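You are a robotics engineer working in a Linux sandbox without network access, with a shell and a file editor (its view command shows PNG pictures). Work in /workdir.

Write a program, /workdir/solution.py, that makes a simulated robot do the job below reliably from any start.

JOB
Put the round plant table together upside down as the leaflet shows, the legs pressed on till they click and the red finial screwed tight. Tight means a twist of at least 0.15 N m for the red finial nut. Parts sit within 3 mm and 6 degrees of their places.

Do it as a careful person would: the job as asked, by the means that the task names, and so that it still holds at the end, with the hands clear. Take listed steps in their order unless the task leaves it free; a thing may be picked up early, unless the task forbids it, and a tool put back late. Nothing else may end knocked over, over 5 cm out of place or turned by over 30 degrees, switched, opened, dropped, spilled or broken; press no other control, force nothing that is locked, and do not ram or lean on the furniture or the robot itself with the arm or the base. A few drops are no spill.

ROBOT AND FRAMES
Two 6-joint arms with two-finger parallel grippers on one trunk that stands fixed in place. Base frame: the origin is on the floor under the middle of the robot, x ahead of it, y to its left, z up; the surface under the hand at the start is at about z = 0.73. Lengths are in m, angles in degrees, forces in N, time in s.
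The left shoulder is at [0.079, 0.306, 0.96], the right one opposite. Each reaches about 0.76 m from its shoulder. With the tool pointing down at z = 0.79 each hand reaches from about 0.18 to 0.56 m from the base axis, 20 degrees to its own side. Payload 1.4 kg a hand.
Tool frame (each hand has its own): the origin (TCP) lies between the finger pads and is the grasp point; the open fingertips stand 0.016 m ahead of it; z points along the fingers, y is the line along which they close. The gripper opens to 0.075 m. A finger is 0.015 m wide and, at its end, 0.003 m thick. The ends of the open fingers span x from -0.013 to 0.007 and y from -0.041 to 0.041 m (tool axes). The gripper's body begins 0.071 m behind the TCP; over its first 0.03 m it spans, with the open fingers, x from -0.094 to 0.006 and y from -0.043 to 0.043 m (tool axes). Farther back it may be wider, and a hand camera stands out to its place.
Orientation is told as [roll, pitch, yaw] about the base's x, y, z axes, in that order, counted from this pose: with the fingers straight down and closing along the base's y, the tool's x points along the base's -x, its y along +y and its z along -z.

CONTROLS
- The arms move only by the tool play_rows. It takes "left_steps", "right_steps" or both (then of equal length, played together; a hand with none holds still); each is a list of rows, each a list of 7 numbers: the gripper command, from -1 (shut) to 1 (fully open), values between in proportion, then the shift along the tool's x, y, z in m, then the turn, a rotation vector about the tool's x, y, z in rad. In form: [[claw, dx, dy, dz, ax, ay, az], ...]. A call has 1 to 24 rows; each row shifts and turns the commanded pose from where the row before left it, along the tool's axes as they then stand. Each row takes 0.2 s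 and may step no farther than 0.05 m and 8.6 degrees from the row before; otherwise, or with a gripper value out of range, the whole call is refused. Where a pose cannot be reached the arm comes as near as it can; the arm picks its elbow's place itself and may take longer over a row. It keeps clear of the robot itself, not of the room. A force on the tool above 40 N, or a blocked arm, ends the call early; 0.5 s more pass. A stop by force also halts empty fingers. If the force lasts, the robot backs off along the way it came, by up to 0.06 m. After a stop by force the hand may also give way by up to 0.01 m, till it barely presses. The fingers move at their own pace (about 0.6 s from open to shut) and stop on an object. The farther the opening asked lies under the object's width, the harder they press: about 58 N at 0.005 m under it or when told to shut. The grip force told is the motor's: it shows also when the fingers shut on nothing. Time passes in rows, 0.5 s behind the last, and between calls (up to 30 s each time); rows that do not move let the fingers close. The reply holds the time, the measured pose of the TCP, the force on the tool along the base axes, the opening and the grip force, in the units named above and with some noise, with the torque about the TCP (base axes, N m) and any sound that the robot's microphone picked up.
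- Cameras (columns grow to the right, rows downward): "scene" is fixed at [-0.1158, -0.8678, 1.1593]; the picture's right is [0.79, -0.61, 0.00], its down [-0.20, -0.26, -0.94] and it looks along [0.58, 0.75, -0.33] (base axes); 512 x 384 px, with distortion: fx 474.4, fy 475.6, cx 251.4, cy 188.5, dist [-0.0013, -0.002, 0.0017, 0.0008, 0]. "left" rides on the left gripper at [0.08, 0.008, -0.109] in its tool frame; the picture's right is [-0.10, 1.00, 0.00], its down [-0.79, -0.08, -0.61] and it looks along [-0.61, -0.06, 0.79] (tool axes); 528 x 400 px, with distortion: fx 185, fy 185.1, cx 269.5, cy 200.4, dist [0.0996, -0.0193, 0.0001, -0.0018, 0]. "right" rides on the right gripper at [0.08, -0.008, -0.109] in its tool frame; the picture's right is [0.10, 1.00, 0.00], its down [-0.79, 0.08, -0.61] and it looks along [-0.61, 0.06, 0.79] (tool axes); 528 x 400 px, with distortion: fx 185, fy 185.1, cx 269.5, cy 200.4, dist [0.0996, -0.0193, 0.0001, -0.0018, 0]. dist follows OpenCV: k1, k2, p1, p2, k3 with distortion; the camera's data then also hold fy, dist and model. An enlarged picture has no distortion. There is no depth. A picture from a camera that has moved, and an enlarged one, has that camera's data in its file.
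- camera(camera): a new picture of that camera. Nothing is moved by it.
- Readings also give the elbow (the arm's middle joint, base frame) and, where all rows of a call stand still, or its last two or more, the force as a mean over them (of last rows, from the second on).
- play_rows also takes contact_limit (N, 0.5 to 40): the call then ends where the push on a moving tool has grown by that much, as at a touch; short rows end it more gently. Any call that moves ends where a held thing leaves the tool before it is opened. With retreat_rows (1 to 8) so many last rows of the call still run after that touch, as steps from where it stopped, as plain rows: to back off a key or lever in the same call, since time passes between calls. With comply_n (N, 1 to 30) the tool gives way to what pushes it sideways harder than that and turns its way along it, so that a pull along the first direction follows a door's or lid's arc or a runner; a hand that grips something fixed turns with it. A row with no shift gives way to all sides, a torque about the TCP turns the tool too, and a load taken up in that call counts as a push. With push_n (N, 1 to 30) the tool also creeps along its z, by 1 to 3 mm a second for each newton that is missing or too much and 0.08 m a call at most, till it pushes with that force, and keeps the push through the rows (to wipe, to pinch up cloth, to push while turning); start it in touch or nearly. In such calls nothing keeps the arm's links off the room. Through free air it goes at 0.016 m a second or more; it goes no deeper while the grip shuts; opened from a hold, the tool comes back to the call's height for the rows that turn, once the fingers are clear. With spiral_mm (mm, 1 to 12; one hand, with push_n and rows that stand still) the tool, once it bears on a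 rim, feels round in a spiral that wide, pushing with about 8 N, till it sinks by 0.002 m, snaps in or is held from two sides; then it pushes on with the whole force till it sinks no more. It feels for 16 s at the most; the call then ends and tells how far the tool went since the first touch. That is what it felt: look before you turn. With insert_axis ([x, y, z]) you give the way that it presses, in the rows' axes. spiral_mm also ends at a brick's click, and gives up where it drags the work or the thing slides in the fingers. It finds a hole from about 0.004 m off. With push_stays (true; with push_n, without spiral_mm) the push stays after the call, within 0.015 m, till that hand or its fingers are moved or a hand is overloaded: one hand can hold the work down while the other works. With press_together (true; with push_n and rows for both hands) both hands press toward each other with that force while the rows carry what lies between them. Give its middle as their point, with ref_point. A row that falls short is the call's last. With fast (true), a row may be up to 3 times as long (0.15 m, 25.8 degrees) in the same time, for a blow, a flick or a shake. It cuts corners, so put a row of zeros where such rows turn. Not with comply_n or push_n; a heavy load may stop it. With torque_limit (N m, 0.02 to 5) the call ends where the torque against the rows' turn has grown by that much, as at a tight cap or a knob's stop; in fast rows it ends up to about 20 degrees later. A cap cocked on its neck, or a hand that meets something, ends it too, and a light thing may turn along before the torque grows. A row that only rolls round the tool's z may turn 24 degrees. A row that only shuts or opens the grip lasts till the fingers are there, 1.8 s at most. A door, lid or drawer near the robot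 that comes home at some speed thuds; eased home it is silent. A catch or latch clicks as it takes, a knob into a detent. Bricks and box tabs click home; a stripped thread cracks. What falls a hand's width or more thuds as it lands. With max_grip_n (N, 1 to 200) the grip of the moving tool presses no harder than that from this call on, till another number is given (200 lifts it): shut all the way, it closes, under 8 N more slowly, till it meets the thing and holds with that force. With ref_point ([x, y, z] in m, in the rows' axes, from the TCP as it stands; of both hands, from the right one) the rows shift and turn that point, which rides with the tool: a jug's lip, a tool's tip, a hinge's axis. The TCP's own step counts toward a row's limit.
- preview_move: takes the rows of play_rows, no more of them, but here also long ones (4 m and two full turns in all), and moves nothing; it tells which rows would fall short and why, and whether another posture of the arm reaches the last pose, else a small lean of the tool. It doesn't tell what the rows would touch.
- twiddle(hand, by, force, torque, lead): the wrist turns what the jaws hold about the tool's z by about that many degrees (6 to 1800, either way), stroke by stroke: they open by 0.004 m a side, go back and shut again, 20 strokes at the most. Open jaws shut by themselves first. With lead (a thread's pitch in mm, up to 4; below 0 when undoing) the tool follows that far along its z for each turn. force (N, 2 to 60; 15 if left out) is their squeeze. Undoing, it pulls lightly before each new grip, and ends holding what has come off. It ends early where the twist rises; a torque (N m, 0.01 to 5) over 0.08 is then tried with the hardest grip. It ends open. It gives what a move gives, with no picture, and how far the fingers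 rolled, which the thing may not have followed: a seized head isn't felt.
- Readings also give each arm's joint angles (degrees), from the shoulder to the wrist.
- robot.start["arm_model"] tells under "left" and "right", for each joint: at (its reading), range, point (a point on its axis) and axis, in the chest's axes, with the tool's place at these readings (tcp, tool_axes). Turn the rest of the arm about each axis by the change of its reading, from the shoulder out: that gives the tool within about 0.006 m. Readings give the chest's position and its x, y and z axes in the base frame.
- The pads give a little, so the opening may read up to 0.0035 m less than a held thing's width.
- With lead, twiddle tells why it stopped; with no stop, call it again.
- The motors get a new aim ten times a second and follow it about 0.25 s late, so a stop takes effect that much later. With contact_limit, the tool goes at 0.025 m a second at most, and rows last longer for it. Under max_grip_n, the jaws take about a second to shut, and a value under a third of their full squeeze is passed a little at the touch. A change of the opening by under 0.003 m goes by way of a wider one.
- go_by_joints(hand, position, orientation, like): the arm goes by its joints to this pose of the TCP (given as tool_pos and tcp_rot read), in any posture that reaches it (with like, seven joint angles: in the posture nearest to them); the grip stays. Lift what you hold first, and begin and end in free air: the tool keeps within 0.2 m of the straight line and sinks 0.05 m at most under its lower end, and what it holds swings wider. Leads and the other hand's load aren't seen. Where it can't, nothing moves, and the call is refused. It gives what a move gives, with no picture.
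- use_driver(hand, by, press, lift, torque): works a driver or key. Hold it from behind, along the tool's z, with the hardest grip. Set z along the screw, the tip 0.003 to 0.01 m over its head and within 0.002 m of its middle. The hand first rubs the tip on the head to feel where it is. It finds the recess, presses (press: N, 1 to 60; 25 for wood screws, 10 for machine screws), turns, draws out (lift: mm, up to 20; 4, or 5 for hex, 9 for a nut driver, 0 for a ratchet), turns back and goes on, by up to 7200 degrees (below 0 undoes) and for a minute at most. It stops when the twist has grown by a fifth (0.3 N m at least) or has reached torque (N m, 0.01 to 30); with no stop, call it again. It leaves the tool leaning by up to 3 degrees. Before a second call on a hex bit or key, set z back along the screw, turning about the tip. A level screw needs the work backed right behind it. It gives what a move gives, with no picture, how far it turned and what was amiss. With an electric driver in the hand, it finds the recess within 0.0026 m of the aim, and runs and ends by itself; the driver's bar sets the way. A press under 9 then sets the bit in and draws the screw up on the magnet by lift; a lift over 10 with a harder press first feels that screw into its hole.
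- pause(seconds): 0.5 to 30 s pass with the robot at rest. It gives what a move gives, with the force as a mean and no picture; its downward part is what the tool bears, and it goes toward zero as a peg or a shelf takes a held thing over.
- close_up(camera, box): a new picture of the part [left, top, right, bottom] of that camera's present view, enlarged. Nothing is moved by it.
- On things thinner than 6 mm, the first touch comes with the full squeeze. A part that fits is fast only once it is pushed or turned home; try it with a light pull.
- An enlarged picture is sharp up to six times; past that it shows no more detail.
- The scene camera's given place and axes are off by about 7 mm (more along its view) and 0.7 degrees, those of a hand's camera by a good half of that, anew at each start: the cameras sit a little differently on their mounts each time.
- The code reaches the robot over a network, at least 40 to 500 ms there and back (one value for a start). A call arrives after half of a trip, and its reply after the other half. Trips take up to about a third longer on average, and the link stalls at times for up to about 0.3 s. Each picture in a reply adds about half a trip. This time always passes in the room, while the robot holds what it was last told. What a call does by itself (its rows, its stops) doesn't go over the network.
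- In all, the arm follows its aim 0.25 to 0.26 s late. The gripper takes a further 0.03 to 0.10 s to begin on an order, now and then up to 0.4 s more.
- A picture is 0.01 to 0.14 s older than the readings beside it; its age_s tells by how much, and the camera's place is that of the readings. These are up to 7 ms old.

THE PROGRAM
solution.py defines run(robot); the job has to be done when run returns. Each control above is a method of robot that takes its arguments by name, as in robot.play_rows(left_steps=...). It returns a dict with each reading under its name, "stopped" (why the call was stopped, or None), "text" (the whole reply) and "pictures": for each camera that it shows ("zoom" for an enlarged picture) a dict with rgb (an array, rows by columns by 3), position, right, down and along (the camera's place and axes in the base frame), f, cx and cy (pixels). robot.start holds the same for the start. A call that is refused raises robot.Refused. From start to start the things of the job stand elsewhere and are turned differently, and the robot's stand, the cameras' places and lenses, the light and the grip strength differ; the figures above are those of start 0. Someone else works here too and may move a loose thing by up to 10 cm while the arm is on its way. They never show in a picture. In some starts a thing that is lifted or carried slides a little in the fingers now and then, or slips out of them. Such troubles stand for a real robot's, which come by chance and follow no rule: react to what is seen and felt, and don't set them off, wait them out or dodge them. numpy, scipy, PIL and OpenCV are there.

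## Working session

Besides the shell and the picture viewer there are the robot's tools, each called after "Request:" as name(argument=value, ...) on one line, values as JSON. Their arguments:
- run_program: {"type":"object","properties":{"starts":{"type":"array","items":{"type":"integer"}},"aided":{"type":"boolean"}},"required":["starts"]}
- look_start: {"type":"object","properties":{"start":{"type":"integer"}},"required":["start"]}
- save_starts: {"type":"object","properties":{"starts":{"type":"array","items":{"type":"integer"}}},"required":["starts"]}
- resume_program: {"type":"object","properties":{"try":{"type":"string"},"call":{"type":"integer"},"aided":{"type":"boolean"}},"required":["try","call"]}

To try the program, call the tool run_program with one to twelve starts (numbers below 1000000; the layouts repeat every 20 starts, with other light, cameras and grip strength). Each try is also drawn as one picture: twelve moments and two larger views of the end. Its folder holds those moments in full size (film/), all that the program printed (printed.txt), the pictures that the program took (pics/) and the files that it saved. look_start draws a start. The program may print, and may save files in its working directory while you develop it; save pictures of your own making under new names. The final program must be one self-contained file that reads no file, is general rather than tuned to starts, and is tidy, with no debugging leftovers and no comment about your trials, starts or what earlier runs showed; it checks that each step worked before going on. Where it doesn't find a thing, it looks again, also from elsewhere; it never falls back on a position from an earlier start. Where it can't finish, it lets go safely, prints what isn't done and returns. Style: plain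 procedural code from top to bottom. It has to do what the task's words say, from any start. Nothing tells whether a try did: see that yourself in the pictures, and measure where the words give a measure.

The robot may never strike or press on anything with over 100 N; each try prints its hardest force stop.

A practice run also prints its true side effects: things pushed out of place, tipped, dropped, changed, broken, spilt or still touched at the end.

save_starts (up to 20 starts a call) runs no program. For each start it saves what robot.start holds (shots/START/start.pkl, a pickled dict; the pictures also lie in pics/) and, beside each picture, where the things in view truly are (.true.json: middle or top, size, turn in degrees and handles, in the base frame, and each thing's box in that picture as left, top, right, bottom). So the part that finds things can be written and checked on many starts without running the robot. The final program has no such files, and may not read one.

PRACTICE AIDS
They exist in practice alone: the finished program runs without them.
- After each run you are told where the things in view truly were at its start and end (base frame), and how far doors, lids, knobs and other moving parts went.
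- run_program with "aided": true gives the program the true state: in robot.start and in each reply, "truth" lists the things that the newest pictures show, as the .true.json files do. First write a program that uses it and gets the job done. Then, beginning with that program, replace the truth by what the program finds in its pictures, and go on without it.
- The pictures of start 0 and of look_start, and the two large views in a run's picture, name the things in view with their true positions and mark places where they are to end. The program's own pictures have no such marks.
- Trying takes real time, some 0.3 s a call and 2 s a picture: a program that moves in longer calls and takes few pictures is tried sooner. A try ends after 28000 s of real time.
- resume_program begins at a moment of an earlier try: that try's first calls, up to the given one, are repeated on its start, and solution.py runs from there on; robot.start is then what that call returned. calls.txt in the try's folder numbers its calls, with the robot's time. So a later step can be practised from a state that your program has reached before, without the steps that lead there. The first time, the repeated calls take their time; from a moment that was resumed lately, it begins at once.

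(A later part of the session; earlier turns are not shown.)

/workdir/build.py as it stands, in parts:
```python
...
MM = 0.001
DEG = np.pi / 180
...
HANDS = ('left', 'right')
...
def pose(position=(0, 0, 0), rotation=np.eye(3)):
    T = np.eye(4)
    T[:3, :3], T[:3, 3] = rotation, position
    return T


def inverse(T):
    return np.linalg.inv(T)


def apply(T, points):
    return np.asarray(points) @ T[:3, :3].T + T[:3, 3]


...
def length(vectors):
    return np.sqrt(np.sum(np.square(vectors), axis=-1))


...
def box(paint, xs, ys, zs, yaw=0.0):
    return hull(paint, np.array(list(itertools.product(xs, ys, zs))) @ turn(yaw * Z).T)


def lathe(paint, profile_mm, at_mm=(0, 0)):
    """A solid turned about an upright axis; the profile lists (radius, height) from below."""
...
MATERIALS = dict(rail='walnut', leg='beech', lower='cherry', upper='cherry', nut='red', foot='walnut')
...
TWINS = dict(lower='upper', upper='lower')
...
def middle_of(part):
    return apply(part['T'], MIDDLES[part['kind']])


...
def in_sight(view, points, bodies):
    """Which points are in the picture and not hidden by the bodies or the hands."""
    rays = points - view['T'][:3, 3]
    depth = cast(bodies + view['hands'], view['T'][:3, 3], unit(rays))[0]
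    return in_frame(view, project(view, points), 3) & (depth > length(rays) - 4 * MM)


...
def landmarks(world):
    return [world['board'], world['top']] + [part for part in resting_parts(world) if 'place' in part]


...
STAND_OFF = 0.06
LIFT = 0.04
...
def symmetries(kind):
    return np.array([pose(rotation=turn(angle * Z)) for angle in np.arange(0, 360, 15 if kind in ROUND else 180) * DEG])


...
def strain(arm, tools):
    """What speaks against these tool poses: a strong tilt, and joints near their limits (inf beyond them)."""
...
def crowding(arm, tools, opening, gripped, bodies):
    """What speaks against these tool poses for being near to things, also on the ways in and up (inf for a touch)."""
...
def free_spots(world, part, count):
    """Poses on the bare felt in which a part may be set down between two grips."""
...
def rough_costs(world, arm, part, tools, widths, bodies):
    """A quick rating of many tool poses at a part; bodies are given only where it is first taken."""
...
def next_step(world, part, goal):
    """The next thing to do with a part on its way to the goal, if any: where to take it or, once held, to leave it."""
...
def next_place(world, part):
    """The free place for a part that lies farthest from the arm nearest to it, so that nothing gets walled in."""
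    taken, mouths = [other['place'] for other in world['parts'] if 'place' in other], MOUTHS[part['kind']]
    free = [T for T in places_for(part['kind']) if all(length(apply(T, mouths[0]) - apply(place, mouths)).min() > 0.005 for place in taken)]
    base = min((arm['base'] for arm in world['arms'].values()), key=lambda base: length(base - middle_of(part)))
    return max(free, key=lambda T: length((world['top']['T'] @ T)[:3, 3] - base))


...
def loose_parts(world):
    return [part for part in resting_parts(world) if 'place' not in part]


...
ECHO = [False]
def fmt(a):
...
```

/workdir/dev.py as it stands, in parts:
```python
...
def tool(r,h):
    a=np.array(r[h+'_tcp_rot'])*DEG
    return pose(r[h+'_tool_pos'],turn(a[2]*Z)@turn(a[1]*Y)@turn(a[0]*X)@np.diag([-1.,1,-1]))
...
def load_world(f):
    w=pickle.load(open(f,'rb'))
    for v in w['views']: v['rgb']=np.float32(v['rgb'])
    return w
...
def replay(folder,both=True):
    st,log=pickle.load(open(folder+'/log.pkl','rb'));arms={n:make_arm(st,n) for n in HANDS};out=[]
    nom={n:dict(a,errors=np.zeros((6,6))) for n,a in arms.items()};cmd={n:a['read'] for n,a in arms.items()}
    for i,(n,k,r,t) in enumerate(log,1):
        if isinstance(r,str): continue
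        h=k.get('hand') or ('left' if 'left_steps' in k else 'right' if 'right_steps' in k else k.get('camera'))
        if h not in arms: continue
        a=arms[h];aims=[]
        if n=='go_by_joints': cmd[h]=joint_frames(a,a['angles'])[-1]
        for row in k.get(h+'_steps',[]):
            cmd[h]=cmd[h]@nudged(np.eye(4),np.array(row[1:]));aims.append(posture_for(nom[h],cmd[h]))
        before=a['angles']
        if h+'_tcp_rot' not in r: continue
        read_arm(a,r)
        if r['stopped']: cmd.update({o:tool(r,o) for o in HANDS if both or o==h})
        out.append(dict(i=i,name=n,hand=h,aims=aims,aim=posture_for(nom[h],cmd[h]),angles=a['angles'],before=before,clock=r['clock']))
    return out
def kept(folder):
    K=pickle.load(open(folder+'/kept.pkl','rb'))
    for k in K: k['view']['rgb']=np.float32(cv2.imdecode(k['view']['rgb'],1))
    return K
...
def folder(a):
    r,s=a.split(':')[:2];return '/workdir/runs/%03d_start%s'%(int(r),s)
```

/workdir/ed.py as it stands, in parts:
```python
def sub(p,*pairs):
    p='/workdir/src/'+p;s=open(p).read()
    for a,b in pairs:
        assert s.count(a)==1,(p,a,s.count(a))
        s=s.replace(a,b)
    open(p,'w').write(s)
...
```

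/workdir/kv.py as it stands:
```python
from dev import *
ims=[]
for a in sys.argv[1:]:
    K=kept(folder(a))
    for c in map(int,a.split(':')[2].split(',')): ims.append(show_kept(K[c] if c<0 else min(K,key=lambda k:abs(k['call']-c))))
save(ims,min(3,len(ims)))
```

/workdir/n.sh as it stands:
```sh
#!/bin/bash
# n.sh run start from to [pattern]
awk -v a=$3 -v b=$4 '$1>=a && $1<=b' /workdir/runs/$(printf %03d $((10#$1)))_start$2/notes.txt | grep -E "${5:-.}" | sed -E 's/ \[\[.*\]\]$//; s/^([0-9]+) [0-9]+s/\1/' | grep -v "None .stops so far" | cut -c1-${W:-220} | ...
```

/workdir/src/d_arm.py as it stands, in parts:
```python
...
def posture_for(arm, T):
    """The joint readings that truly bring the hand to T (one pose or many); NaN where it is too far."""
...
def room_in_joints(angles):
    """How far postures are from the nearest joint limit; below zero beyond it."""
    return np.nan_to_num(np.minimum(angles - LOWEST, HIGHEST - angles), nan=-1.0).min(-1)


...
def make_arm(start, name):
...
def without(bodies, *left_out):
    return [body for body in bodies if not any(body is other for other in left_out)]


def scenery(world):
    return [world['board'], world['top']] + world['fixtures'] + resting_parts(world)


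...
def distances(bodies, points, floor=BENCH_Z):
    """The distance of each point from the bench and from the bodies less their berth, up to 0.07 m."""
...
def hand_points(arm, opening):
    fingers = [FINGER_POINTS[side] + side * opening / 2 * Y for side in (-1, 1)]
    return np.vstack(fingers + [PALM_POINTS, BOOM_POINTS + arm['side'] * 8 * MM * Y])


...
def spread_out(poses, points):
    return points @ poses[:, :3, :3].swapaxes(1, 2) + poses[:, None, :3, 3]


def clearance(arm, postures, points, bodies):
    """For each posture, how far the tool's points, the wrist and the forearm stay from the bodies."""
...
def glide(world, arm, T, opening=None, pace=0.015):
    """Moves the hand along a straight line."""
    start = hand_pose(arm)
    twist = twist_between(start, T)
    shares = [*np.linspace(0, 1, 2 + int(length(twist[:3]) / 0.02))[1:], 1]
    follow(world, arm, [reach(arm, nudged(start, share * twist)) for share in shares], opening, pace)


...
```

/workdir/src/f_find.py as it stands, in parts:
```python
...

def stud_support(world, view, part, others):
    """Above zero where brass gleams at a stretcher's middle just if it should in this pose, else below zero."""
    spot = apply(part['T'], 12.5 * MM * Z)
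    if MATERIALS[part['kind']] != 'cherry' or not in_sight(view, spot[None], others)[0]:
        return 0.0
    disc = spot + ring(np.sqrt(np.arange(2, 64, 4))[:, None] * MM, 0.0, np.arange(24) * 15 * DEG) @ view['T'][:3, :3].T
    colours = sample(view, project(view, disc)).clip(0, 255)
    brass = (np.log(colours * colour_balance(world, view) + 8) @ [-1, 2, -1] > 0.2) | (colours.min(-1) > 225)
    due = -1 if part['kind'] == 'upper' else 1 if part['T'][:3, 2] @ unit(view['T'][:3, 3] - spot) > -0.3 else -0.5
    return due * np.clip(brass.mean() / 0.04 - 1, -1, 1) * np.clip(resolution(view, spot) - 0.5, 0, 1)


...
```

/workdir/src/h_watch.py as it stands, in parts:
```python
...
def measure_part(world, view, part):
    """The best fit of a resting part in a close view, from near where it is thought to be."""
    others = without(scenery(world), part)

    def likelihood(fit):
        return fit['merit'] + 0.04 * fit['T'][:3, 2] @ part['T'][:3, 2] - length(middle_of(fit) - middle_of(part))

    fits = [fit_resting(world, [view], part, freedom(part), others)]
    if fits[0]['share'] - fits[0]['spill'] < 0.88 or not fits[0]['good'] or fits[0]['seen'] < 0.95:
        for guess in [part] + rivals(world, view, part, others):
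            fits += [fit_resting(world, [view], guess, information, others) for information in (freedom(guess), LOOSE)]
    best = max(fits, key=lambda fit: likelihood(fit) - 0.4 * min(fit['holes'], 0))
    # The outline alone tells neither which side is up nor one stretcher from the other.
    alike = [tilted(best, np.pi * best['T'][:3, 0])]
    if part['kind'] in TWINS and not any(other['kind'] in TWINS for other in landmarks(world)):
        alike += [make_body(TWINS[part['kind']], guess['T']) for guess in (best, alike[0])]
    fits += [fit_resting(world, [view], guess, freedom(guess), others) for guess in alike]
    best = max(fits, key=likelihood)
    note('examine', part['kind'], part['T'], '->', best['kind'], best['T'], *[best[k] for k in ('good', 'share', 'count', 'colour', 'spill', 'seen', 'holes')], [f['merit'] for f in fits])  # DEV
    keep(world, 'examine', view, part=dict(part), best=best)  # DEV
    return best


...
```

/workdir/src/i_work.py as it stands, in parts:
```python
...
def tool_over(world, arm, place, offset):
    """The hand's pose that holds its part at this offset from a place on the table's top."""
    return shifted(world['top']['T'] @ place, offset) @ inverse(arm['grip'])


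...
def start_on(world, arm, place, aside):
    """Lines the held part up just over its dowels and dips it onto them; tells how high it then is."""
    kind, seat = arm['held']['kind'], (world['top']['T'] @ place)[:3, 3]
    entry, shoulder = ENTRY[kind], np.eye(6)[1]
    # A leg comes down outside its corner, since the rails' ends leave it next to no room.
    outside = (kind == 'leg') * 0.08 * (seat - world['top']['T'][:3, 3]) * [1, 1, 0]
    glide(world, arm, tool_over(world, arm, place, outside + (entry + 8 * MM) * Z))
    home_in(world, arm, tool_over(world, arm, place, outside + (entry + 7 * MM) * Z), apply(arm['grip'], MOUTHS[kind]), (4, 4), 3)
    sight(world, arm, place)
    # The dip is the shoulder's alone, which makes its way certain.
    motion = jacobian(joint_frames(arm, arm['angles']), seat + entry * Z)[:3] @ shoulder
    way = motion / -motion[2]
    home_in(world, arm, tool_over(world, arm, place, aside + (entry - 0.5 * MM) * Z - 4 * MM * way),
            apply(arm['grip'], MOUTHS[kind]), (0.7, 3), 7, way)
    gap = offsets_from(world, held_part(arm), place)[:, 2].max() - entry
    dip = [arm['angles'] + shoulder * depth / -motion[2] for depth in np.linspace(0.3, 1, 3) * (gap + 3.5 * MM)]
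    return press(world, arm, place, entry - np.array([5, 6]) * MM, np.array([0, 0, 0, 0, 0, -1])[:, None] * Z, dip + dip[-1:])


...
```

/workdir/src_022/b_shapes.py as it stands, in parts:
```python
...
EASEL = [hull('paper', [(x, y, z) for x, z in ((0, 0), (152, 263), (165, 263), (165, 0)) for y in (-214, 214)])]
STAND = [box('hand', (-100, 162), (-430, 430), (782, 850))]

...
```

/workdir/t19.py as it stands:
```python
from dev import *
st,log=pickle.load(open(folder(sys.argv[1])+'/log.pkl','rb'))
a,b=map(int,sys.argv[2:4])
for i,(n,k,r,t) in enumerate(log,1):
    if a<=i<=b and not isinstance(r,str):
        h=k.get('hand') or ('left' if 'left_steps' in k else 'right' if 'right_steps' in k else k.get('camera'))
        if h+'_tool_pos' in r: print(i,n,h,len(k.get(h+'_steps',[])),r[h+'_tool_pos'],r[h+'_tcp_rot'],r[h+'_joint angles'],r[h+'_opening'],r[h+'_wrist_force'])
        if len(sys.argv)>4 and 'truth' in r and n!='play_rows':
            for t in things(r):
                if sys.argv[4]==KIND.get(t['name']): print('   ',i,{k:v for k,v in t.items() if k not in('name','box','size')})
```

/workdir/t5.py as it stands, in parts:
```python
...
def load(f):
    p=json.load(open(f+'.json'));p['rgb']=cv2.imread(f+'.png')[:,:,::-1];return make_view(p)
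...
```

```bash
cd /workdir && export OMP_NUM_THREADS=1; W=150 H=60 ./n.sh 023 86 180 218 '====|plan|press|grip \[|final|TEXT|home|top|closed'; python3 t19.py 023:86 196 204 leg| cut -c1-150 | head -30;  grep -E "^(1[789].|29.|30.) .*plan" runs/023_start86/notes.txt; python3 kv.py 023:86:197,260,299
```

```text
181   home 0 (0.9 3.3 4.3) 1.24
182   home 1 (-1.0 0.3 -0.4) 0.665
183   home 0 (-0.9 0.8 -1.9) 1.15
184   home 1 (5.6 -1.5 5.0) 3.61
185   home 2 (-0.7 0.2 -1.5) 0.876
186 closed 22.6 58.3 [-0.5 0.3 -1.5|0.06 0.53 1.14]
188 grip [0.8 -0.1 -0.7|-0.81 0.20 0.34] 0.895 [0.893] 140 22.6
188 plan leg 1.12 1
190 top [-0.1 -0.1 0.0|-0.00 0.00 0.01] [-0.0 0.1 9.0|-0.00 0.00 0.01] 0.879 236
191   home 0 (-3.1 -5.3 5.6) 2.07
192   home 1 (-1.9 -4.9 5.6) 1.93
193   home 2 (-2.2 -4.7 5.5) 1.91
194   home 3 (-1.7 -4.5 5.4) 1.82
195 top [0.0 -0.0 0.0|-0.00 -0.00 -0.02] [0.0 0.1 9.0|-0.00 -0.00 -0.01] 0.9 386
195 grip [0.0 -0.0 0.0|0.28 0.01 -0.12] 0.89 [0.946] 108 22.6
195   home 0 (0.1 -0.6 10.1) 6.01
196   home 1 (0.2 -1.1 10.0) 5.54
197   home 2 (0.8 -1.7 10.1) 4.81
198   home 3 (0.7 -1.9 10.0) 4.81
199   home 4 (0.7 -3.1 10.1) 4.98
200   home 5 (1.7 -2.3 9.9) 3.9
201   home 6 (2.4 -1.9 9.9) 3.5
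202   home 7 (2.0 -2.3 9.9) 3.71
203 press 10 (-0.0 -0.0 -1.0) [(2.9 -2.2 28.7)] (5.2 -2.0 7.9)
204   home 0 (-1.3 -7.3 6.4) 2.43
205   home 1 (-1.5 -6.8 6.1) 2.32
206   home 2 (-0.6 -6.2 5.5) 2.08
207   home 3 (-1.2 -5.0 5.3) 1.86
208 top [0.0 -0.0 0.0|-0.00 -0.00 0.02] [0.1 0.0 9.0|-0.00 -0.00 0.01] 0.89 397
208 grip [0.1 -0.0 -0.1|0.30 0.30 -0.13] 0.9 [0.902] 111 22.6
208   home 0 (1.2 -0.4 10.2) 5.09
209   home 1 (2.6 -1.1 10.0) 3.85
210   home 2 (2.4 -2.7 10.9) 4.03
211   home 3 (2.0 -2.7 10.1) 3.88
212   home 4 (2.3 -3.3 10.2) 4.06
213   home 5 (2.8 -2.2 10.2) 3.51
214   home 6 (2.5 -2.7 10.3) 3.67
215   home 7 (2.0 -3.2 10.1) 4.04
216 press 10 (-0.0 -0.0 -1.0) [(4.0 -3.1 29.2)] (4.8 -1.8 8.4)
217   home 0 (-0.1 -7.5 6.9) 2.55
218   home 1 (-0.1 -7.1 6.4) 2.38
196 play_rows left 1 [0.4655, -0.0269, 0.9163] [-2.7, -23.6, -71.9] [36.5, 53.2, 0.0, 41.9, 66.9, 74.3, -33.5] 0.0226 [-8.1, 5.0, 2.1]
197 play_rows left 1 [0.4663, -0.0279, 0.9165] [-2.8, -23.5, -72.4] [36.5, 54.2, 0.0, 39.9, 68.1, 74.1, -33.9] 0.0226 [-4.4, 3.5, 3.5]
198 play_rows left 1 [0.4657, -0.0287, 0.9164] [-2.6, -23.4, -73.9] [36.6, 54.6, 0.0, 39.2, 68.7, 74.0, -35.3] 0.0226 [-0.8, 1.0, 5.5]
199 play_rows left 1 [0.4685, -0.0272, 0.9165] [-3.1, -23.4, -72.2] [36.3, 55.3, 0.0, 37.7, 69.4, 74.0, -34.1] 0.0226 [-6.6, 3.7, 2.4]
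200 play_rows left 1 [0.4694, -0.0262, 0.9167] [-3.0, -23.6, -72.9] [36.1, 55.2, 0.0, 38.0, 69.3, 73.7, -34.9] 0.0226 [-0.6, 0.1, 6.8]
201 play_rows left 1 [0.4692, -0.0265, 0.9165] [-2.8, -23.5, -73.4] [36.2, 55.3, 0.0, 37.9, 69.3, 73.7, -35.3] 0.0226 [-4.1, 2.0, 4.6]
202 play_rows left 1 [0.4691, -0.0265, 0.9165] [-2.9, -23.6, -73.3] [36.1, 55.3, 0.0, 37.9, 69.3, 73.6, -35.3] 0.0226 [-2.6, 2.2, 6.2]
203 play_rows left 7 [0.4635, -0.0261, 0.9165] [-1.3, -25.0, -72.7] [36.6, 49.1, 0.0, 49.5, 61.4, 74.5, -33.6] 0.0226 [5.2, -2.0, 7.9]
204 play_rows left 2 [0.4674, -0.0254, 0.9165] [-1.9, -24.0, -72.8] [36.3, 52.2, 0.0, 43.7, 65.5, 74.4, -34.3] 0.0226 [-4.7, 1.9, 1.6]
177 250s plan leg 2.18 2 [[left 22 1.06] [left 22 1.12]]
188 264s plan leg 1.12 1 [[left 22 1.12]]
295 371s plan leg 1.16 1 [[left 26 1.16]]
```

View /workdir/v/m.png

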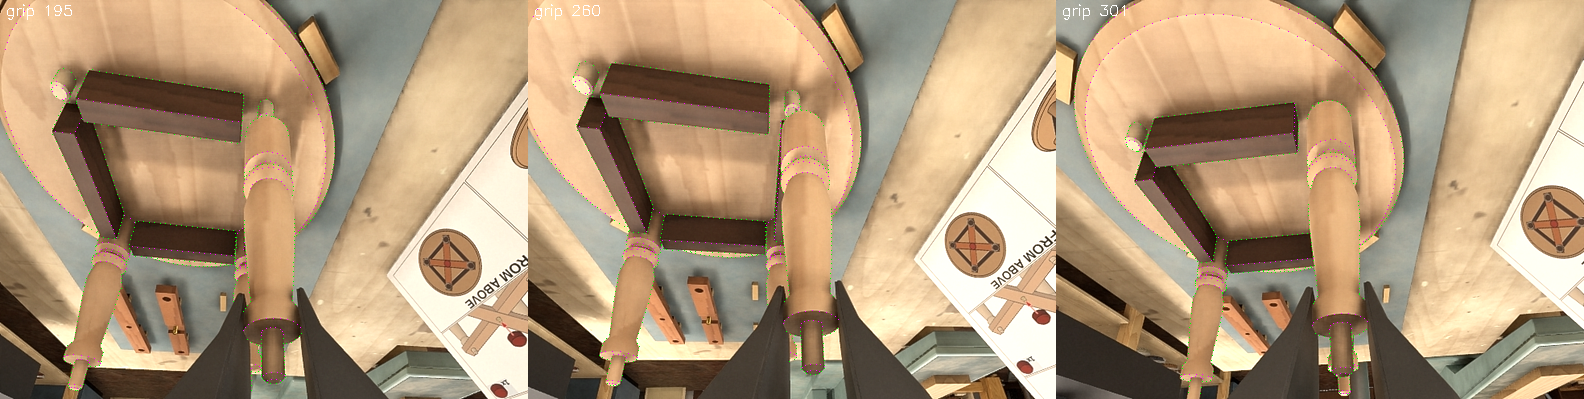

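```bash
cd /workdir && export OMP_NUM_THREADS=1; python3 - <<'EOF'
from ed import *
sub('i_work.py',('''    outside = (kind == 'leg') * 0.08 * (seat - world['top']['T'][:3, 3]) * [1, 1, 0]
    glide(world, arm, tool_over(world, arm, place, outside + (entry + 8 * MM) * Z))
''','''    outside = (kind == 'leg') * 0.11 * (spot - world['top']['T'][:3, 3]) * [1, 1, 0]
    for above in (22, 8) if kind == 'leg' else (8,):
        glide(world, arm, tool_over(world, arm, place, outside + (entry + above * MM) * Z))
'''),("kind, seat = arm['held']['kind'],","kind, spot = arm['held']['kind'],"),("seat + entry * Z)","spot + entry * Z)"))
from dev import *
rows=[]
for f in sorted(glob.glob('runs/02[0-3]_*')+glob.glob('runs/01[789]_*')):
    try: st,log=pickle.load(open(f+'/log.pkl','rb'))
    except Exception: continue
    arms={n:make_arm(st,n) for n in HANDS}
    for i,(n,k,r,t) in enumerate(log,1):
        if n!='play_rows' or isinstance(r,str): continue
        h='left' if 'left_steps' in k else 'right';P=apply(tool(r,h),hand_points(arms[h],0.03))-arms[h]['base']*[1,1,0];P=P[P[:,2]>0.85]
        if not len(P): continue
        p=P[length(P[:,:2]).argmin()];hit="robot's body" in r['text']
        if length(p[:2])<0.1 or hit: rows.append((round(length(p[:2])*1000),f[5:],i,(p*1000).round(0),hit))
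for r in sorted(rows,key=lambda r:r[0])[:25]+[r for r in rows if r[4]]: print(*r)
EOF
```

```text
53 023_start91 15 [  47.  -25. 1045.] False
60 017_start24 10 [ 53.  28. 880.] False
60 017_start24 11 [ 53.  29. 880.] False
62 017_start24 9 [ 54.  29. 902.] False
62 017_start24 12 [ 55.  28. 920.] False
66 023_start90 120 [ 65.  -7. 949.] True
66 023_start90 152 [ 65.  -6. 917.] False
66 023_start90 153 [ 66.  -5. 915.] False
66 023_start90 155 [ 66.  -2. 890.] False
66 023_start90 156 [ 66.  -2. 890.] False
67 023_start90 149 [ 66.  -5. 949.] False
67 023_start90 154 [ 67.  -4. 916.] False
68 023_start90 40 [ 68.  -3. 950.] True
68 023_start90 157 [ 68.  -1. 930.] False
69 023_start84 32 [ 62.  31. 929.] False
70 023_start84 26 [ 64.  28. 945.] False
72 023_start84 30 [ 64.  33. 890.] False
72 023_start84 31 [ 64.  33. 890.] False
74 023_start84 29 [ 66.  34. 916.] False
74 023_start84 480 [  69.  -25. 1066.] False
76 022_start68 26 [  73.  -21. 1060.] False
76 023_start84 347 [  74.  -17. 1052.] False
78 017_start24 6 [ 74.  22. 943.] False
81 018_start54 20 [ 78. -22. 943.] False
84 022_start74 33 [ 80. -26. 943.] False
68 023_start90 40 [ 68.  -3. 950.] True
66 023_start90 120 [ 65.  -7. 949.] True
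```

```bash
cd /workdir && export OMP_NUM_THREADS=1; python3 - <<'EOF'
from ed import *
sub('b_shapes.py',("STAND = [box('hand', (-100, 162), (-430, 430), (782, 850))]","STAND = [box('hand', (-100, 162), (-430, 430), (782, 850))] + [\n    lathe('hand', [(50, 850), (64, 930), (64, 1000)], (60, y)) for y in (-300, 300)]"))
EOF
W=150 H=24 ./n.sh 023 83 375 480 '====|plan|press|final|TEXT|closed'; echo;  W=150 H=24 ./n.sh 023 89 300 440 '====|plan|press|final|TEXT|closed'; 
```

```text
375 ===== upper <358.4 -394.9 739.6 yaw 56.8 tilt 4.5>
375 plan upper 2.01 2
381 closed 23 54.8 [-1.2 -0.2 0.2|0.07 0.32 -0.05]
383 plan upper 1.03 1
389 press 15 (-0.0 -0.0 -1.0) [(-0.4 -0.3 6.2) (-0.4 -0.3 6.4)] (1.2 1.1 0.2)
390 press 0 (-0.0 -0.0 -5.0) [(-0.6 0.1 -1.1) (-0.5 0.3 -0.5)] (3.3 2.8 9.8)
392 final upper [(-12.5 13.4 0.2) (-12.0 13.7 7.1)]
393 press 0 (-0.0 -0.0 -5.0) [(-10.0 12.2 0.2) (-9.7 12.4 6.6)] (-4.0 1.6 9.3)
394 press 0 (-0.0 0.0 -7.0) [(-10.0 12.2 -0.2) (-9.8 12.3 6.5)] (-4.3 2.8 10.6)
395 press 0 (-0.0 0.0 -10.0) [(-10.1 12.9 -1.2) (-9.9 12.9 6.1)] (-5.3 2.1 13.7)
397 final upper [(-12.6 12.6 1.8) (-12.3 12.9 4.0)]
408 press 15 (-0.0 -0.0 -1.0) [(1.8 -0.5 20.3) (1.4 -0.9 19.1)] (2.7 3.2 2.8)
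409 press 17 (0.0 0.0 -1.0) [(1.6 -2.4 20.3) (1.2 -2.8 17.6)] (-0.5 -0.6 1.6)
417 press 15 (-0.0 -0.0 -1.0) [(-0.9 0.7 19.6) (-1.2 0.4 18.7)] (-2.6 1.3 1.2)
418 press 17 (0.0 0.0 -1.0) [(2.9 -1.9 20.0) (2.5 -2.4 18.3)] (-0.4 -1.5 2.4)
424 press 15 (-0.0 -0.0 -1.0) [(1.7 -0.7 21.7) (1.9 -0.5 20.9)] (-1.0 0.0 2.8)
425 press 17 (0.0 0.0 -1.0) [(2.0 -2.6 20.6) (2.0 -2.7 17.8)] (-1.2 -1.2 2.4)
430 press 15 (-0.0 -0.0 -1.0) [(-0.1 -0.5 20.3) (-0.4 -0.7 19.6)] (3.0 2.8 4.2)
431 press 17 (0.0 0.0 -1.0) [(1.9 -5.2 19.3) (2.5 -4.6 16.6)] (-1.2 -1.2 2.0)
437 press 15 (-0.0 -0.0 -1.0) [(3.6 -1.9 22.6) (3.4 -2.2 19.4)] (0.0 0.1 1.5)
438 press 17 (0.0 0.0 -1.0) [(2.3 -3.4 22.4) (2.1 -3.7 17.9)] (-0.9 -2.0 1.3)
445 press 15 (-0.0 -0.0 -1.0) [(-1.5 1.5 20.2) (-1.8 1.2 19.6)] (3.0 4.0 3.6)
446 press 17 (0.0 0.0 -1.0) [(5.1 -2.3 19.4) (4.2 -3.3 16.9)] (-1.1 0.1 1.1)
456 press 15 (-0.0 -0.0 -1.0) [(3.0 -1.2 21.3) (2.7 -1.6 17.8)] (3.5 1.3 3.5)

304 press 15 (-0.0 -0.0 -1.0) [(-0.4 -0.6 10.3) (-0.4 -0.6 10.8)] (1.7 1.7 1.7)
305 press 0 (-0.0 -0.0 -5.0) [(-1.1 -0.2 -1.4) (-1.0 -0.1 -0.8)] (-1.4 0.0 8.1)
307 final upper [(7.8 -9.9 -2.8) (8.5 -9.2 -0.0)]
308 press -0 (-0.0 -0.0 -5.0) [(4.0 -8.8 2.8) (6.2 -6.7 -0.2)] (2.2 -3.0 4.3)
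309 press 0 (-0.0 0.0 -7.0) [(2.6 -8.7 2.6) (5.0 -6.3 0.1)] (4.0 -3.3 1.1)
310 press 0 (-0.0 0.0 -10.0) [(2.3 -8.5 1.0) (4.8 -6.0 -1.0)] (2.6 -4.7 6.9)
312 final upper [(11.0 -1.6 42.2) (10.0 -10.5 -0.6)]
325 press 15 (-0.0 -0.0 -1.0) [(13.3 1.4 28.6) (13.6 1.5 22.6)] (0.9 0.6 10.2)
338 press 15 (-0.0 -0.0 -1.0) [(8.3 2.5 26.5) (8.3 2.3 21.8)] (-0.7 0.3 8.6)
351 press 15 (-0.0 -0.0 -1.0) [(6.5 3.0 21.9) (6.5 2.9 19.9)] (1.7 1.8 8.8)
352 press 17 (0.0 0.0 -1.0) [(5.7 2.3 21.9) (5.5 2.0 20.1)] (-1.5 1.8 4.8)
362 press 15 (-0.0 -0.0 -1.0) [(0.8 -0.2 12.2) (0.7 -0.3 12.4)] (2.2 2.4 4.1)
363 press 0 (-0.0 -0.0 -5.0) [(-0.4 1.5 -1.6) (-0.4 1.4 -0.1)] (0.1 0.2 9.3)
365 final upper [(5.8 -8.6 -2.9) (7.3 -7.2 0.0)]
366 press 0 (-0.0 -0.0 -5.0) [(3.1 -7.7 2.8) (4.7 -6.3 -0.2)] (7.0 -1.6 3.0)
367 press 0 (-0.0 0.0 -7.0) [(3.6 -7.3 1.2) (5.3 -5.7 -1.4)] (2.9 -4.2 5.1)
368 press 0 (-0.0 0.0 -10.0) [(2.3 -7.4 0.6) (3.9 -5.9 -2.0)] (6.4 -3.1 6.2)
370 final upper [(1.8 -4.1 1.4) (3.3 -2.7 -0.1)]
375 press 15 (-0.0 -0.0 -1.0) [(-0.8 -1.1 9.9) (-0.7 -1.0 10.7)] (1.2 1.8 1.5)
376 press 0 (-0.0 -0.0 -5.0) [(-1.4 -0.2 -1.4) (-1.1 0.1 -0.3)] (1.3 0.6 11.0)
378 final upper [(6.2 -9.1 -2.8) (7.6 -7.9 0.1)]
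379 press 0 (-0.0 -0.0 -5.0) [(4.8 -7.7 3.6) (6.2 -6.5 -0.4)] (2.3 -4.2 3.2)
380 press 0 (-0.0 0.0 -7.0) [(3.6 -7.8 2.9) (5.0 -6.5 -0.8)] (5.4 -3.9 3.4)
381 press 0 (-0.0 0.0 -10.0) [(3.7 -7.4 2.2) (5.3 -6.0 -0.7)] (2.4 -4.6 7.1)
```

```bash
cd /workdir && export OMP_NUM_THREADS=1; W=200 ./n.sh 023 83 381 397 'grip \[|locate|top'; W=200 ./n.sh 023 89 290 312 'grip \[|locate|top'; python3 kv.py 023:83:387,392,397 023:89:300,307,312
```

```text
383 grip [-0.2 -0.1 0.5|1.28 0.11 -0.24] 0.908 [1.84] 153 23
385 locate right [-0.0 -0.2 0.1|0.03 0.17 -0.02] 0.883 347 0.272
385 top [-0.1 0.0 -0.0|0.00 0.00 0.01] [-2.1 0.8 9.0|0.00 0.00 0.35] 0.861 205
387 locate right [-0.2 0.7 -0.1|-0.06 0.01 0.10] 0.868 470 0.168
387 top [-0.0 -0.1 0.0|0.00 0.00 -0.01] [-2.2 0.7 9.0|0.00 0.00 0.34] 0.852 341
387 grip [-0.3 0.2 0.1|-0.00 0.00 -0.03] 0.895 [1.82] 159 23
392 locate right [-0.1 0.2 0.2|-0.00 -0.03 0.05] 0.854 513 0.189
392 top [-0.0 -0.0 -0.0|-0.00 0.00 -0.00] [-2.2 0.7 9.0|-0.00 0.00 0.33] 0.84 408
392 grip [-17.7 0.1 -4.2|7.28 -2.47 0.31] 0.653 [1.18 1.18 0.487 1.17 1.27 1.18] 105 23
397 locate right [-0.7 1.1 0.4|0.07 -0.35 -0.09] 0.855 480 0.227
397 top [0.1 0.0 0.0|0.00 0.00 0.08] [-2.1 0.7 9.0|0.00 0.00 0.42] 0.841 376
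397 grip [-0.3 0.2 1.9|-1.91 1.52 0.05] 0.702 [1.48 1.36 1.43 1.35 0.967 1.16] 124 23
297 grip [0.0 -0.0 1.0|-0.08 -0.31 -0.08] 0.878 [1.76] 222 22.8
299 locate left [-0.4 -0.2 0.2|0.09 0.05 -0.02] 0.853 455 0.278
299 top [-0.0 0.0 0.0|-0.00 -0.00 -0.02] [-0.5 -0.3 9.0|-0.00 -0.00 -0.31] 0.823 281
301 locate left [0.1 -0.4 -0.4|0.08 -0.01 -0.05] 0.847 621 0.165
301 top [-0.0 0.0 0.0|-0.00 -0.00 0.01] [-0.5 -0.2 9.0|-0.00 -0.00 -0.30] 0.832 468
301 grip [-0.0 -0.1 -0.1|0.61 -0.02 -0.19] 0.82 [1.67 1.67 1.67 0.539 0.606 0.24] 236 22.8
307 locate left [-0.0 0.0 -0.2|0.06 0.02 0.00] 0.857 767 0.203
307 top [0.0 0.0 0.0|0.00 -0.00 -0.01] [-0.5 -0.2 9.0|0.00 -0.00 -0.30] 0.844 600
307 grip [-10.5 -0.2 6.5|-1.61 0.80 1.27] 0.713 [0.525 0.335 0.269 0.557 0.521 0.0857] 115 22.8
312 locate left [0.9 -0.5 1.1|0.12 0.10 -0.11] 0.649 510 0.173
312 top [-0.6 0.2 0.0|0.01 0.01 -0.27] [-1.1 -0.0 9.0|0.01 0.01 -0.57] 0.609 351
312 grip [-3.7 1.6 -7.4|-3.28 -13.69 -1.94] 0.509 [0.667 0.648 0.319 -0.12 0.738 0.489] 99.3 22.8
```

View /workdir/v/m.png

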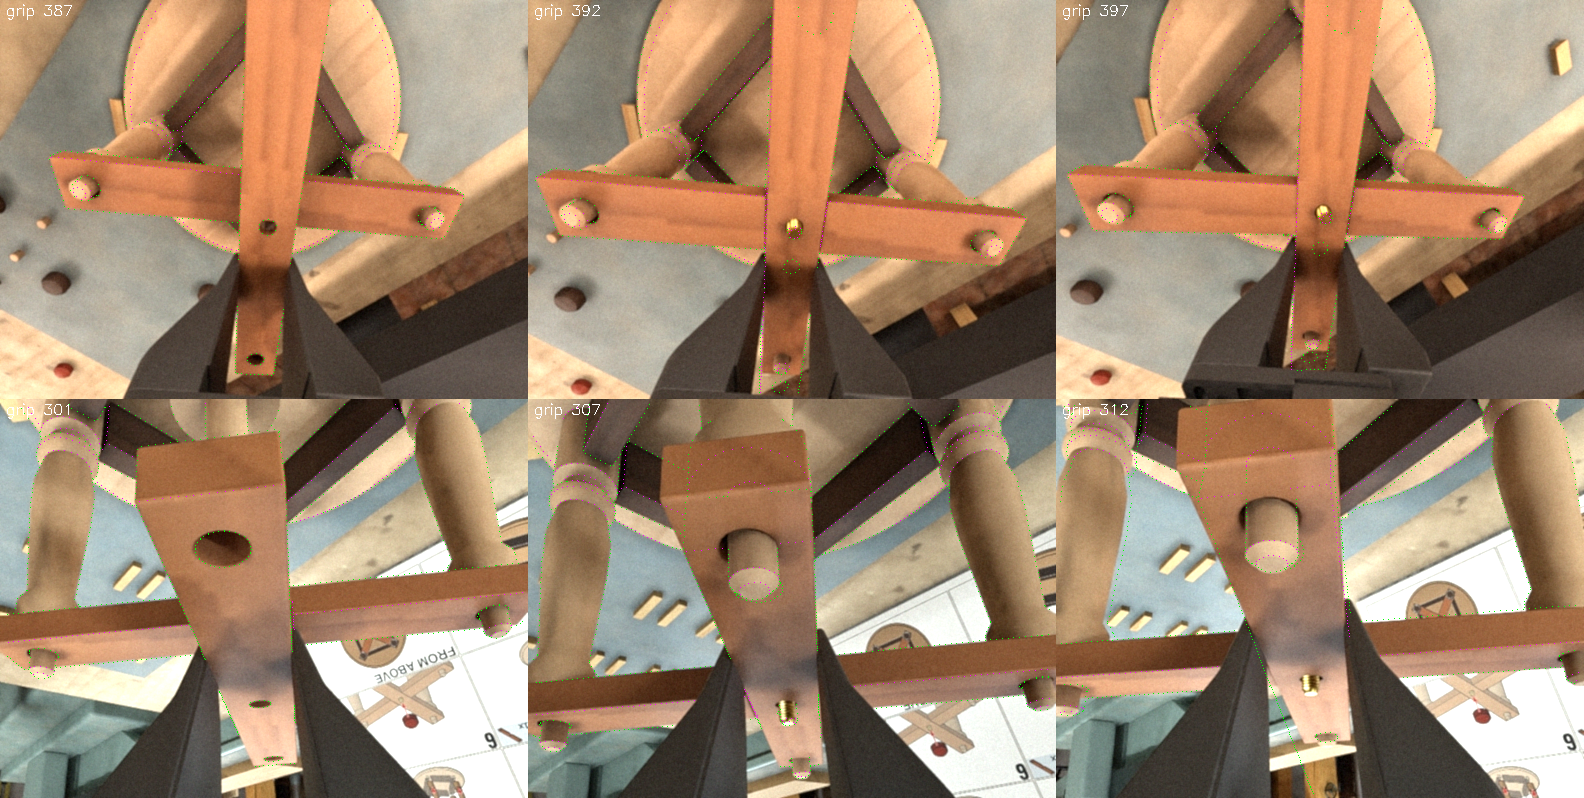

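```bash
cd /workdir && export OMP_NUM_THREADS=1; python3 - <<'EOF'
from ed import *
sub('f_find.py',("""    if MATERIALS[part['kind']] != 'cherry' or not in_sight(view, spot[None], others)[0]:""","""    if not may_be_twin(world, part) or not in_sight(view, spot[None], others)[0]:"""),
('''def stud_support(''','''def may_be_twin(world, part):
    """Whether a part is one of the stretchers, and both are still loose."""
    return part['kind'] in TWINS and not any(other['kind'] in TWINS for other in landmarks(world))


def stud_support('''))
sub('h_watch.py',("    if part['kind'] in TWINS and not any(other['kind'] in TWINS for other in landmarks(world)):","    if may_be_twin(world, part):"))
EOF
cat t36.py; python3 t36.py 023:83:392 023:89:307,365,378 | cut -c1-170;  W=170 ./n.sh 023 86 335 375 '====|plan|closed|grip|SETB|forget|search' | head -14; grep -E "^(5[6-9].|6[01].) .*(plan|grip|closed|====|SETB)" runs/023_start86/notes.txt | cut -c1-170 | tail -9;  grep -E "^(2[6-9].|3[01].) .*(plan|grip|closed|====|SETB)" runs/023_start92/notes.txt | cut -c1-170 | tail -14
```

```text
from dev import *
import dev
last={};dev.keep=lambda *a,**k: last.update(k);ims=[]
for a in sys.argv[1:]:
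    r,s,cs=a.split(':');K=pickle.load(open('runs/%03d_start%s/kept.pkl'%(int(r),s),'rb'))
    for c in map(int,cs.split(',')):
        k=min([k for k in K if k['tag']=='grip'],key=lambda k:abs(k['call']-c));v=dict(k['view'],rgb=np.float32(cv2.imdecode(k['view']['rgb'],1)));S=k['scenery']
        dev.hand_pose=lambda arm:k['hand'];dev.scenery=lambda w:S;w=dict(gains=k['gains'],board=S[0],top=S[1],fixtures=S[2:4])
        arm=dict(held=k['part'],grip=inverse(k['hand'])@k['part']['T'],opening=k['opening']);measure_grip(w,arm,v,k['shift'],k['tilt']);f=last['best']
        print(k['call'],fmt(k['part']['T']),fmt(f['T']),NOTES[-1][5:330])
        ims.append(overlay(v,[f],v["hands"],sc=1,sp=2,gain=1.6))
save(ims,4)
338 ===== lower <373.4 -354.4 747.0 yaw 90.2 tilt 0.6>
338 plan lower 2 2
346 closed 22.8 58.5 [0.3 -0.6 0.6|0.01 0.06 0.01]
347 forget lower <372.9 -354.5 746.9 yaw 90.4 tilt 0.7> True
347 SETBACK the lower slipped out of the fingers
353 search []
353 ===== lower <374.7 -349.9 746.6 yaw 89.0 tilt 0.4>
353 plan lower 2 2
359 closed 23 58.4 [-0.3 0.2 0.7|-0.03 -0.30 -0.02]
361 grip [0.2 0.0 0.1|0.36 -0.09 -0.00] 0.916 [1.71] 182 23
361 grip purchase 119 False
361 plan lower 1 1
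365 grip [-0.0 0.1 -0.1|-0.04 -0.04 0.05] 0.902 [1.68] 208 23
372 grip [0.0 -0.0 0.0|-0.30 -0.45 0.08] 0.9 [1.59] 190 22.8
597 899s ===== foot <538.9 260.1 745.5 yaw 0.2 tilt 0.4>
597 899s plan foot 2.25 4 [[left 22 1.09] [left 22 1.15]]
606 914s closed 26.9 57.8 [-1.7 1.0 0.0|0.09 -0.11 0.65]
608 916s grip [-1.4 -0.0 -0.7|0.24 0.01 -0.10] 0.924 [1.06] 54.5 26.9
608 916s grip purchase 110 False
611 929s grip [-0.0 -0.0 0.1|0.04 0.06 -0.02] 0.924 [1.09] 54.5 26.9
617 937s SETBACK no grip leads the foot to its place
617 937s ===== foot <577.6 84.3 731.6 yaw -0.0 tilt 0.5>
617 937s plan foot 2.25 2 [[left 22 1.09] [left 22 1.15]]
285 432s plan upper 2.1 2 [[right 14 1.03] [right 14 1.07]]
291 444s closed 23 57.9 [-1.3 -0.3 0.6|-0.18 0.23 -0.12]
293 445s grip [1.1 -0.2 -0.2|0.91 0.01 -0.13] 0.919 [1.53] 137 23
293 445s grip purchase 130 False
296 453s grip [-0.1 0.2 0.0|0.07 0.07 0.14] 0.9 [1.54] 133 22.9
303 465s SETBACK no grip leads the upper to its place
303 465s ===== upper <526.4 -356.3 771.1 yaw -3.8 tilt 20.1>
303 465s plan upper 2.08 2 [[right 5 1] [right 14 1.07]]
306 467s plan upper 2.32 6 [[right 29 1.1] [right 29 1.21]]
313 479s closed 22.9 58.9 [1.7 0.2 1.9|0.06 -0.48 0.04]
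315 481s grip [-1.1 0.1 1.1|-0.23 0.11 0.33] 0.893 [1.74] 225 22.9
315 481s grip purchase 94.5 False
315 481s plan upper 3.43 5 [[right 30 1.11] [left 30 1.11] [left 30 1.22]]
318 491s grip [-0.1 0.0 0.1|0.02 -0.01 -0.01] 0.901 [1.86] 231 22.9Traceback (most recent call last):
  File "/workdir/t36.py", line 9, in <module>
    arm=dict(held=k['part'],grip=inverse(k['hand'])@k['part']['T'],opening=k['opening']);measure_grip(w,arm,v,k['shift'],k['tilt']);f=last['best']
                                                                                         ~~~~~~~~~~~~^^^^^^^^^^^^^^^^^^^^^^^^^^^^^^
  File "/workdir/build.py", line 1784, in measure_grip
    fit = judge(world, [bare], {**part, **fit, 'T': fit['T'] @ inverse(pivot) @ guess['T']}, scenery(world))
  File "/workdir/build.py", line 1213, in judge
    + 0.4 * sum(stud_support(world, view, part, others) for view in views))
            ~~~^^^^^^^^^^^^^^^^^^^^^^^^^^^^^^^^^^^^^^^^^^^^^^^^^^^^^^^^^^^
  File "/workdir/build.py", line 1213, in <genexpr>
    + 0.4 * sum(stud_support(world, view, part, others) for view in views))
                ~~~~~~~~~~~~^^^^^^^^^^^^^^^^^^^^^^^^^^^
  File "/workdir/build.py", line 1189, in stud_support
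    if not may_be_twin(world, part) or not in_sight(view, spot[None], others)[0]:
           ~~~~~~~~~~~^^^^^^^^^^^^^
  File "/workdir/build.py", line 1183, in may_be_twin
    return part['kind'] in TWINS and not any(other['kind'] in TWINS for other in landmarks(world))
                                                                                 ~~~~~~~~~^^^^^^^
  File "/workdir/build.py", line 920, in landmarks
    return [world['board'], world['top']] + [part for part in resting_parts(world) if 'place' in part]
                                                              ~~~~~~~~~~~~~^^^^^^^
  File "/workdir/build.py", line 651, in resting_parts
    return [part for part in world['parts'] if not any(arm['held'] is part for arm in world['arms'].values())]
                             ~~~~~^^^^^^^^^
KeyError: 'parts'
```

```bash
cd /workdir && export OMP_NUM_THREADS=1; sed -i "s/w=dict(gains=k\['gains'\],board=S\[0\]/w=dict(arms={},parts=[b for b in S if b.get('kind') in KIT],gains=k['gains'],board=S[0]/" t36.py; python3 t36.py 023:83:392 023:89:307,365,378 | cut -c1-190; cat > t48.py <<'EOF'
# why is there no plan for a held part?  RUN:START worldcall gripcall
from dev import *
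import dev
ECHO[0]=True
f=folder(sys.argv[1]);w=load_world(f+'/world_%s.pkl'%sys.argv[2]);c=int(sys.argv[3])
k=[k for k in pickle.load(open(f+'/kept.pkl','rb')) if k['tag']=='grip' and k['call']==c][0];arm=w['arms'][k['view']['camera']]
part=min([p for p in loose_parts(w) if p['kind']==k['part']['kind']],key=lambda p:length(middle_of(p)-middle_of(k['part'])));part['ill held']=False
arm.update(held=part,grip=inverse(k['hand'])@k['best']['T'],opening=k['opening'],angles=posture_for(arm,k['hand']))
goal=w['top']['T']@next_place(w,part);B=without(scenery(w),part)
tools=goal@symmetries(part['kind'])@inverse(arm['grip'])
print('goal',fmt(goal),'strain',strain(arm,tools));print('rough',rough_costs(w,arm,dict(part,T=goal),tools,np.full(len(tools),arm['opening']),[]))
P=hand_points(arm,arm['opening']+0.009);print('gaps',distances(B,spread_out(tools,P)).min(1)/MM,'own',distances([dict(part,T=goal)],spread_out(tools[:1],P)).min(1)/MM,'lowest',apply(inverse(arm['grip']),P)[:,2].min()/MM)
d=distances([dict(part,T=goal)],spread_out(tools[:1],P))[0];print(P[d.argmin()]/MM)
print(next_step(w,part,goal) is not None)
EOF
python3 t48.py 023:86 597 608; python3 t48.py 023:92 285 293
```

```text
392 <404.7 -87.3 890.5 yaw 135.9 tilt 0.5> <405.2 -87.5 890.8 yaw 135.8 tilt 0.6> grip [0.5 0.0 -0.3|1.06 0.10 0.06] 0.855 [1.18 1.18 0.887 1.17 0.869 1.18] 137 23
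307 <405.2 355.8 889.5 yaw 134.6 tilt 0.4> <405.3 356.0 889.7 yaw 134.7 tilt 0.3> grip [0.1 0.1 -0.1|-0.53 -0.35 0.14] 0.824 [0.925 0.735 0.669 0.56 0.921 0.0857] 188 22.8
365 <404.1 356.6 889.7 yaw 133.2 tilt 0.4> <404.1 356.1 889.8 yaw 133.1 tilt 0.8> grip [-0.1 -0.1 0.3|0.92 -0.64 -0.24] 0.804 [0.978 0.98 0.706 0.615 0.982 -0.00968] 214 22.8
378 <403.6 356.0 889.6 yaw 133.1 tilt 0.3> <403.7 356.0 889.7 yaw 133.1 tilt 0.2> grip [0.0 0.0 0.0|-0.13 -0.36 0.09] 0.8 [0.936 0.935 0.853 0.606 0.37 0.0508] 201 22.8
goal <467.3 -30.0 902.0 yaw -0.4 tilt 0.0> strain [ inf  inf  inf  inf  inf  inf  inf  inf  inf  inf  inf  inf  inf 0.57 0.06 0.06 0.06 0.06 0.06 0.09  inf  inf  inf  inf]
rough [ inf  inf  inf  inf  inf  inf  inf  inf  inf  inf  inf  inf  inf 0.57 0.06 0.06 0.06 0.06 0.06 0.09  inf  inf  inf  inf]
gaps [0.94 0.94 0.94 0.94 0.94 0.94 1.92 2.39 0.78 3.6  5.7  3.7  0.94 2.54 1.86 0.77 0.77 0.77 0.77 0.77 0.78 3.6  5.7  3.7 ] own [4.03] lowest 0.7650849668889466
[ -1.12 -17.93  10.22]
False
goal <505.6 -89.0 890.0 yaw 134.5 tilt 0.0> strain [0.04  inf]
rough [0.04  inf]
gaps [6.56 6.56] own [3.47] lowest 2.5050348386517136
[  6.5 -15.8  15.5]
False
```

```bash
cd /workdir && export OMP_NUM_THREADS=1; cat >> t48.py <<'EOF'
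ok=np.isfinite(strain(arm,tools))
for back,up in ((0,0),(0,.006),(0,LIFT),(STAND_OFF,0),(.015,0),(.035,0)):
    Q=posture_for(arm,pose(up*Z)@tools[ok]@pose(-back*Z));print(back,up,room_in_joints(Q)/DEG,clearance(arm,np.nan_to_num(Q),P,B)/MM)
sp=free_spots(w,part,300);print(len(sp),'spots')
T=(np.array(sp)[:,None]@symmetries(part['kind'])).reshape(-1,4,4)@inverse(arm['grip']);s=strain(arm,T);print(np.isfinite(s).sum(),np.isfinite(crowding(arm,T[np.isfinite(s)][:200],arm['opening']+.009,[],B)).sum())
EOF
python3 t48.py 023:86 597 608 | tail -8; python3 t48.py 023:92 285 293 | tail -8
```

```text
0 0 [ 4.63 15.49 21.08 23.45 23.08 19.9  13.23] [2.53 1.88 0.76 0.76 0.76 0.76 0.76]
0 0.006 [ 1.09 13.32 19.25 21.73 21.34 18.01 10.88] [6.76 6.76 6.76 6.76 6.76 6.76 6.76]
0 0.04 [-57.3  -11.35   4.66   8.67   8.08   2.46 -57.3 ] [32. 32. 32. 32. 32. 32. 32.]
0.06 0 [-57.3    5.69  14.66  17.95  17.53  13.31   1.14] [32. 32. 32. 32. 32. 32. 32.]
0.015 0 [ 0.48 13.96 20.35 23.03 22.63 19.07 11.41] [14.62 14.62 14.62 14.62 14.62 14.62 14.62]
0.035 0 [-13.8   11.11  18.82  21.96  21.51  17.36   8.  ] [32. 32. 32. 32. 32. 32. 32.]
300 spots
794 0
0 0 [14.06] [6.56]
0 0.006 [12.74] [6.56]
0 0.04 [4.59] [30.5]
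0.06 0 [-1.1] [32.]
0.015 0 [10.68] [10.43]
0.035 0 [5.83] [25.58]
26 spots
0 0
```

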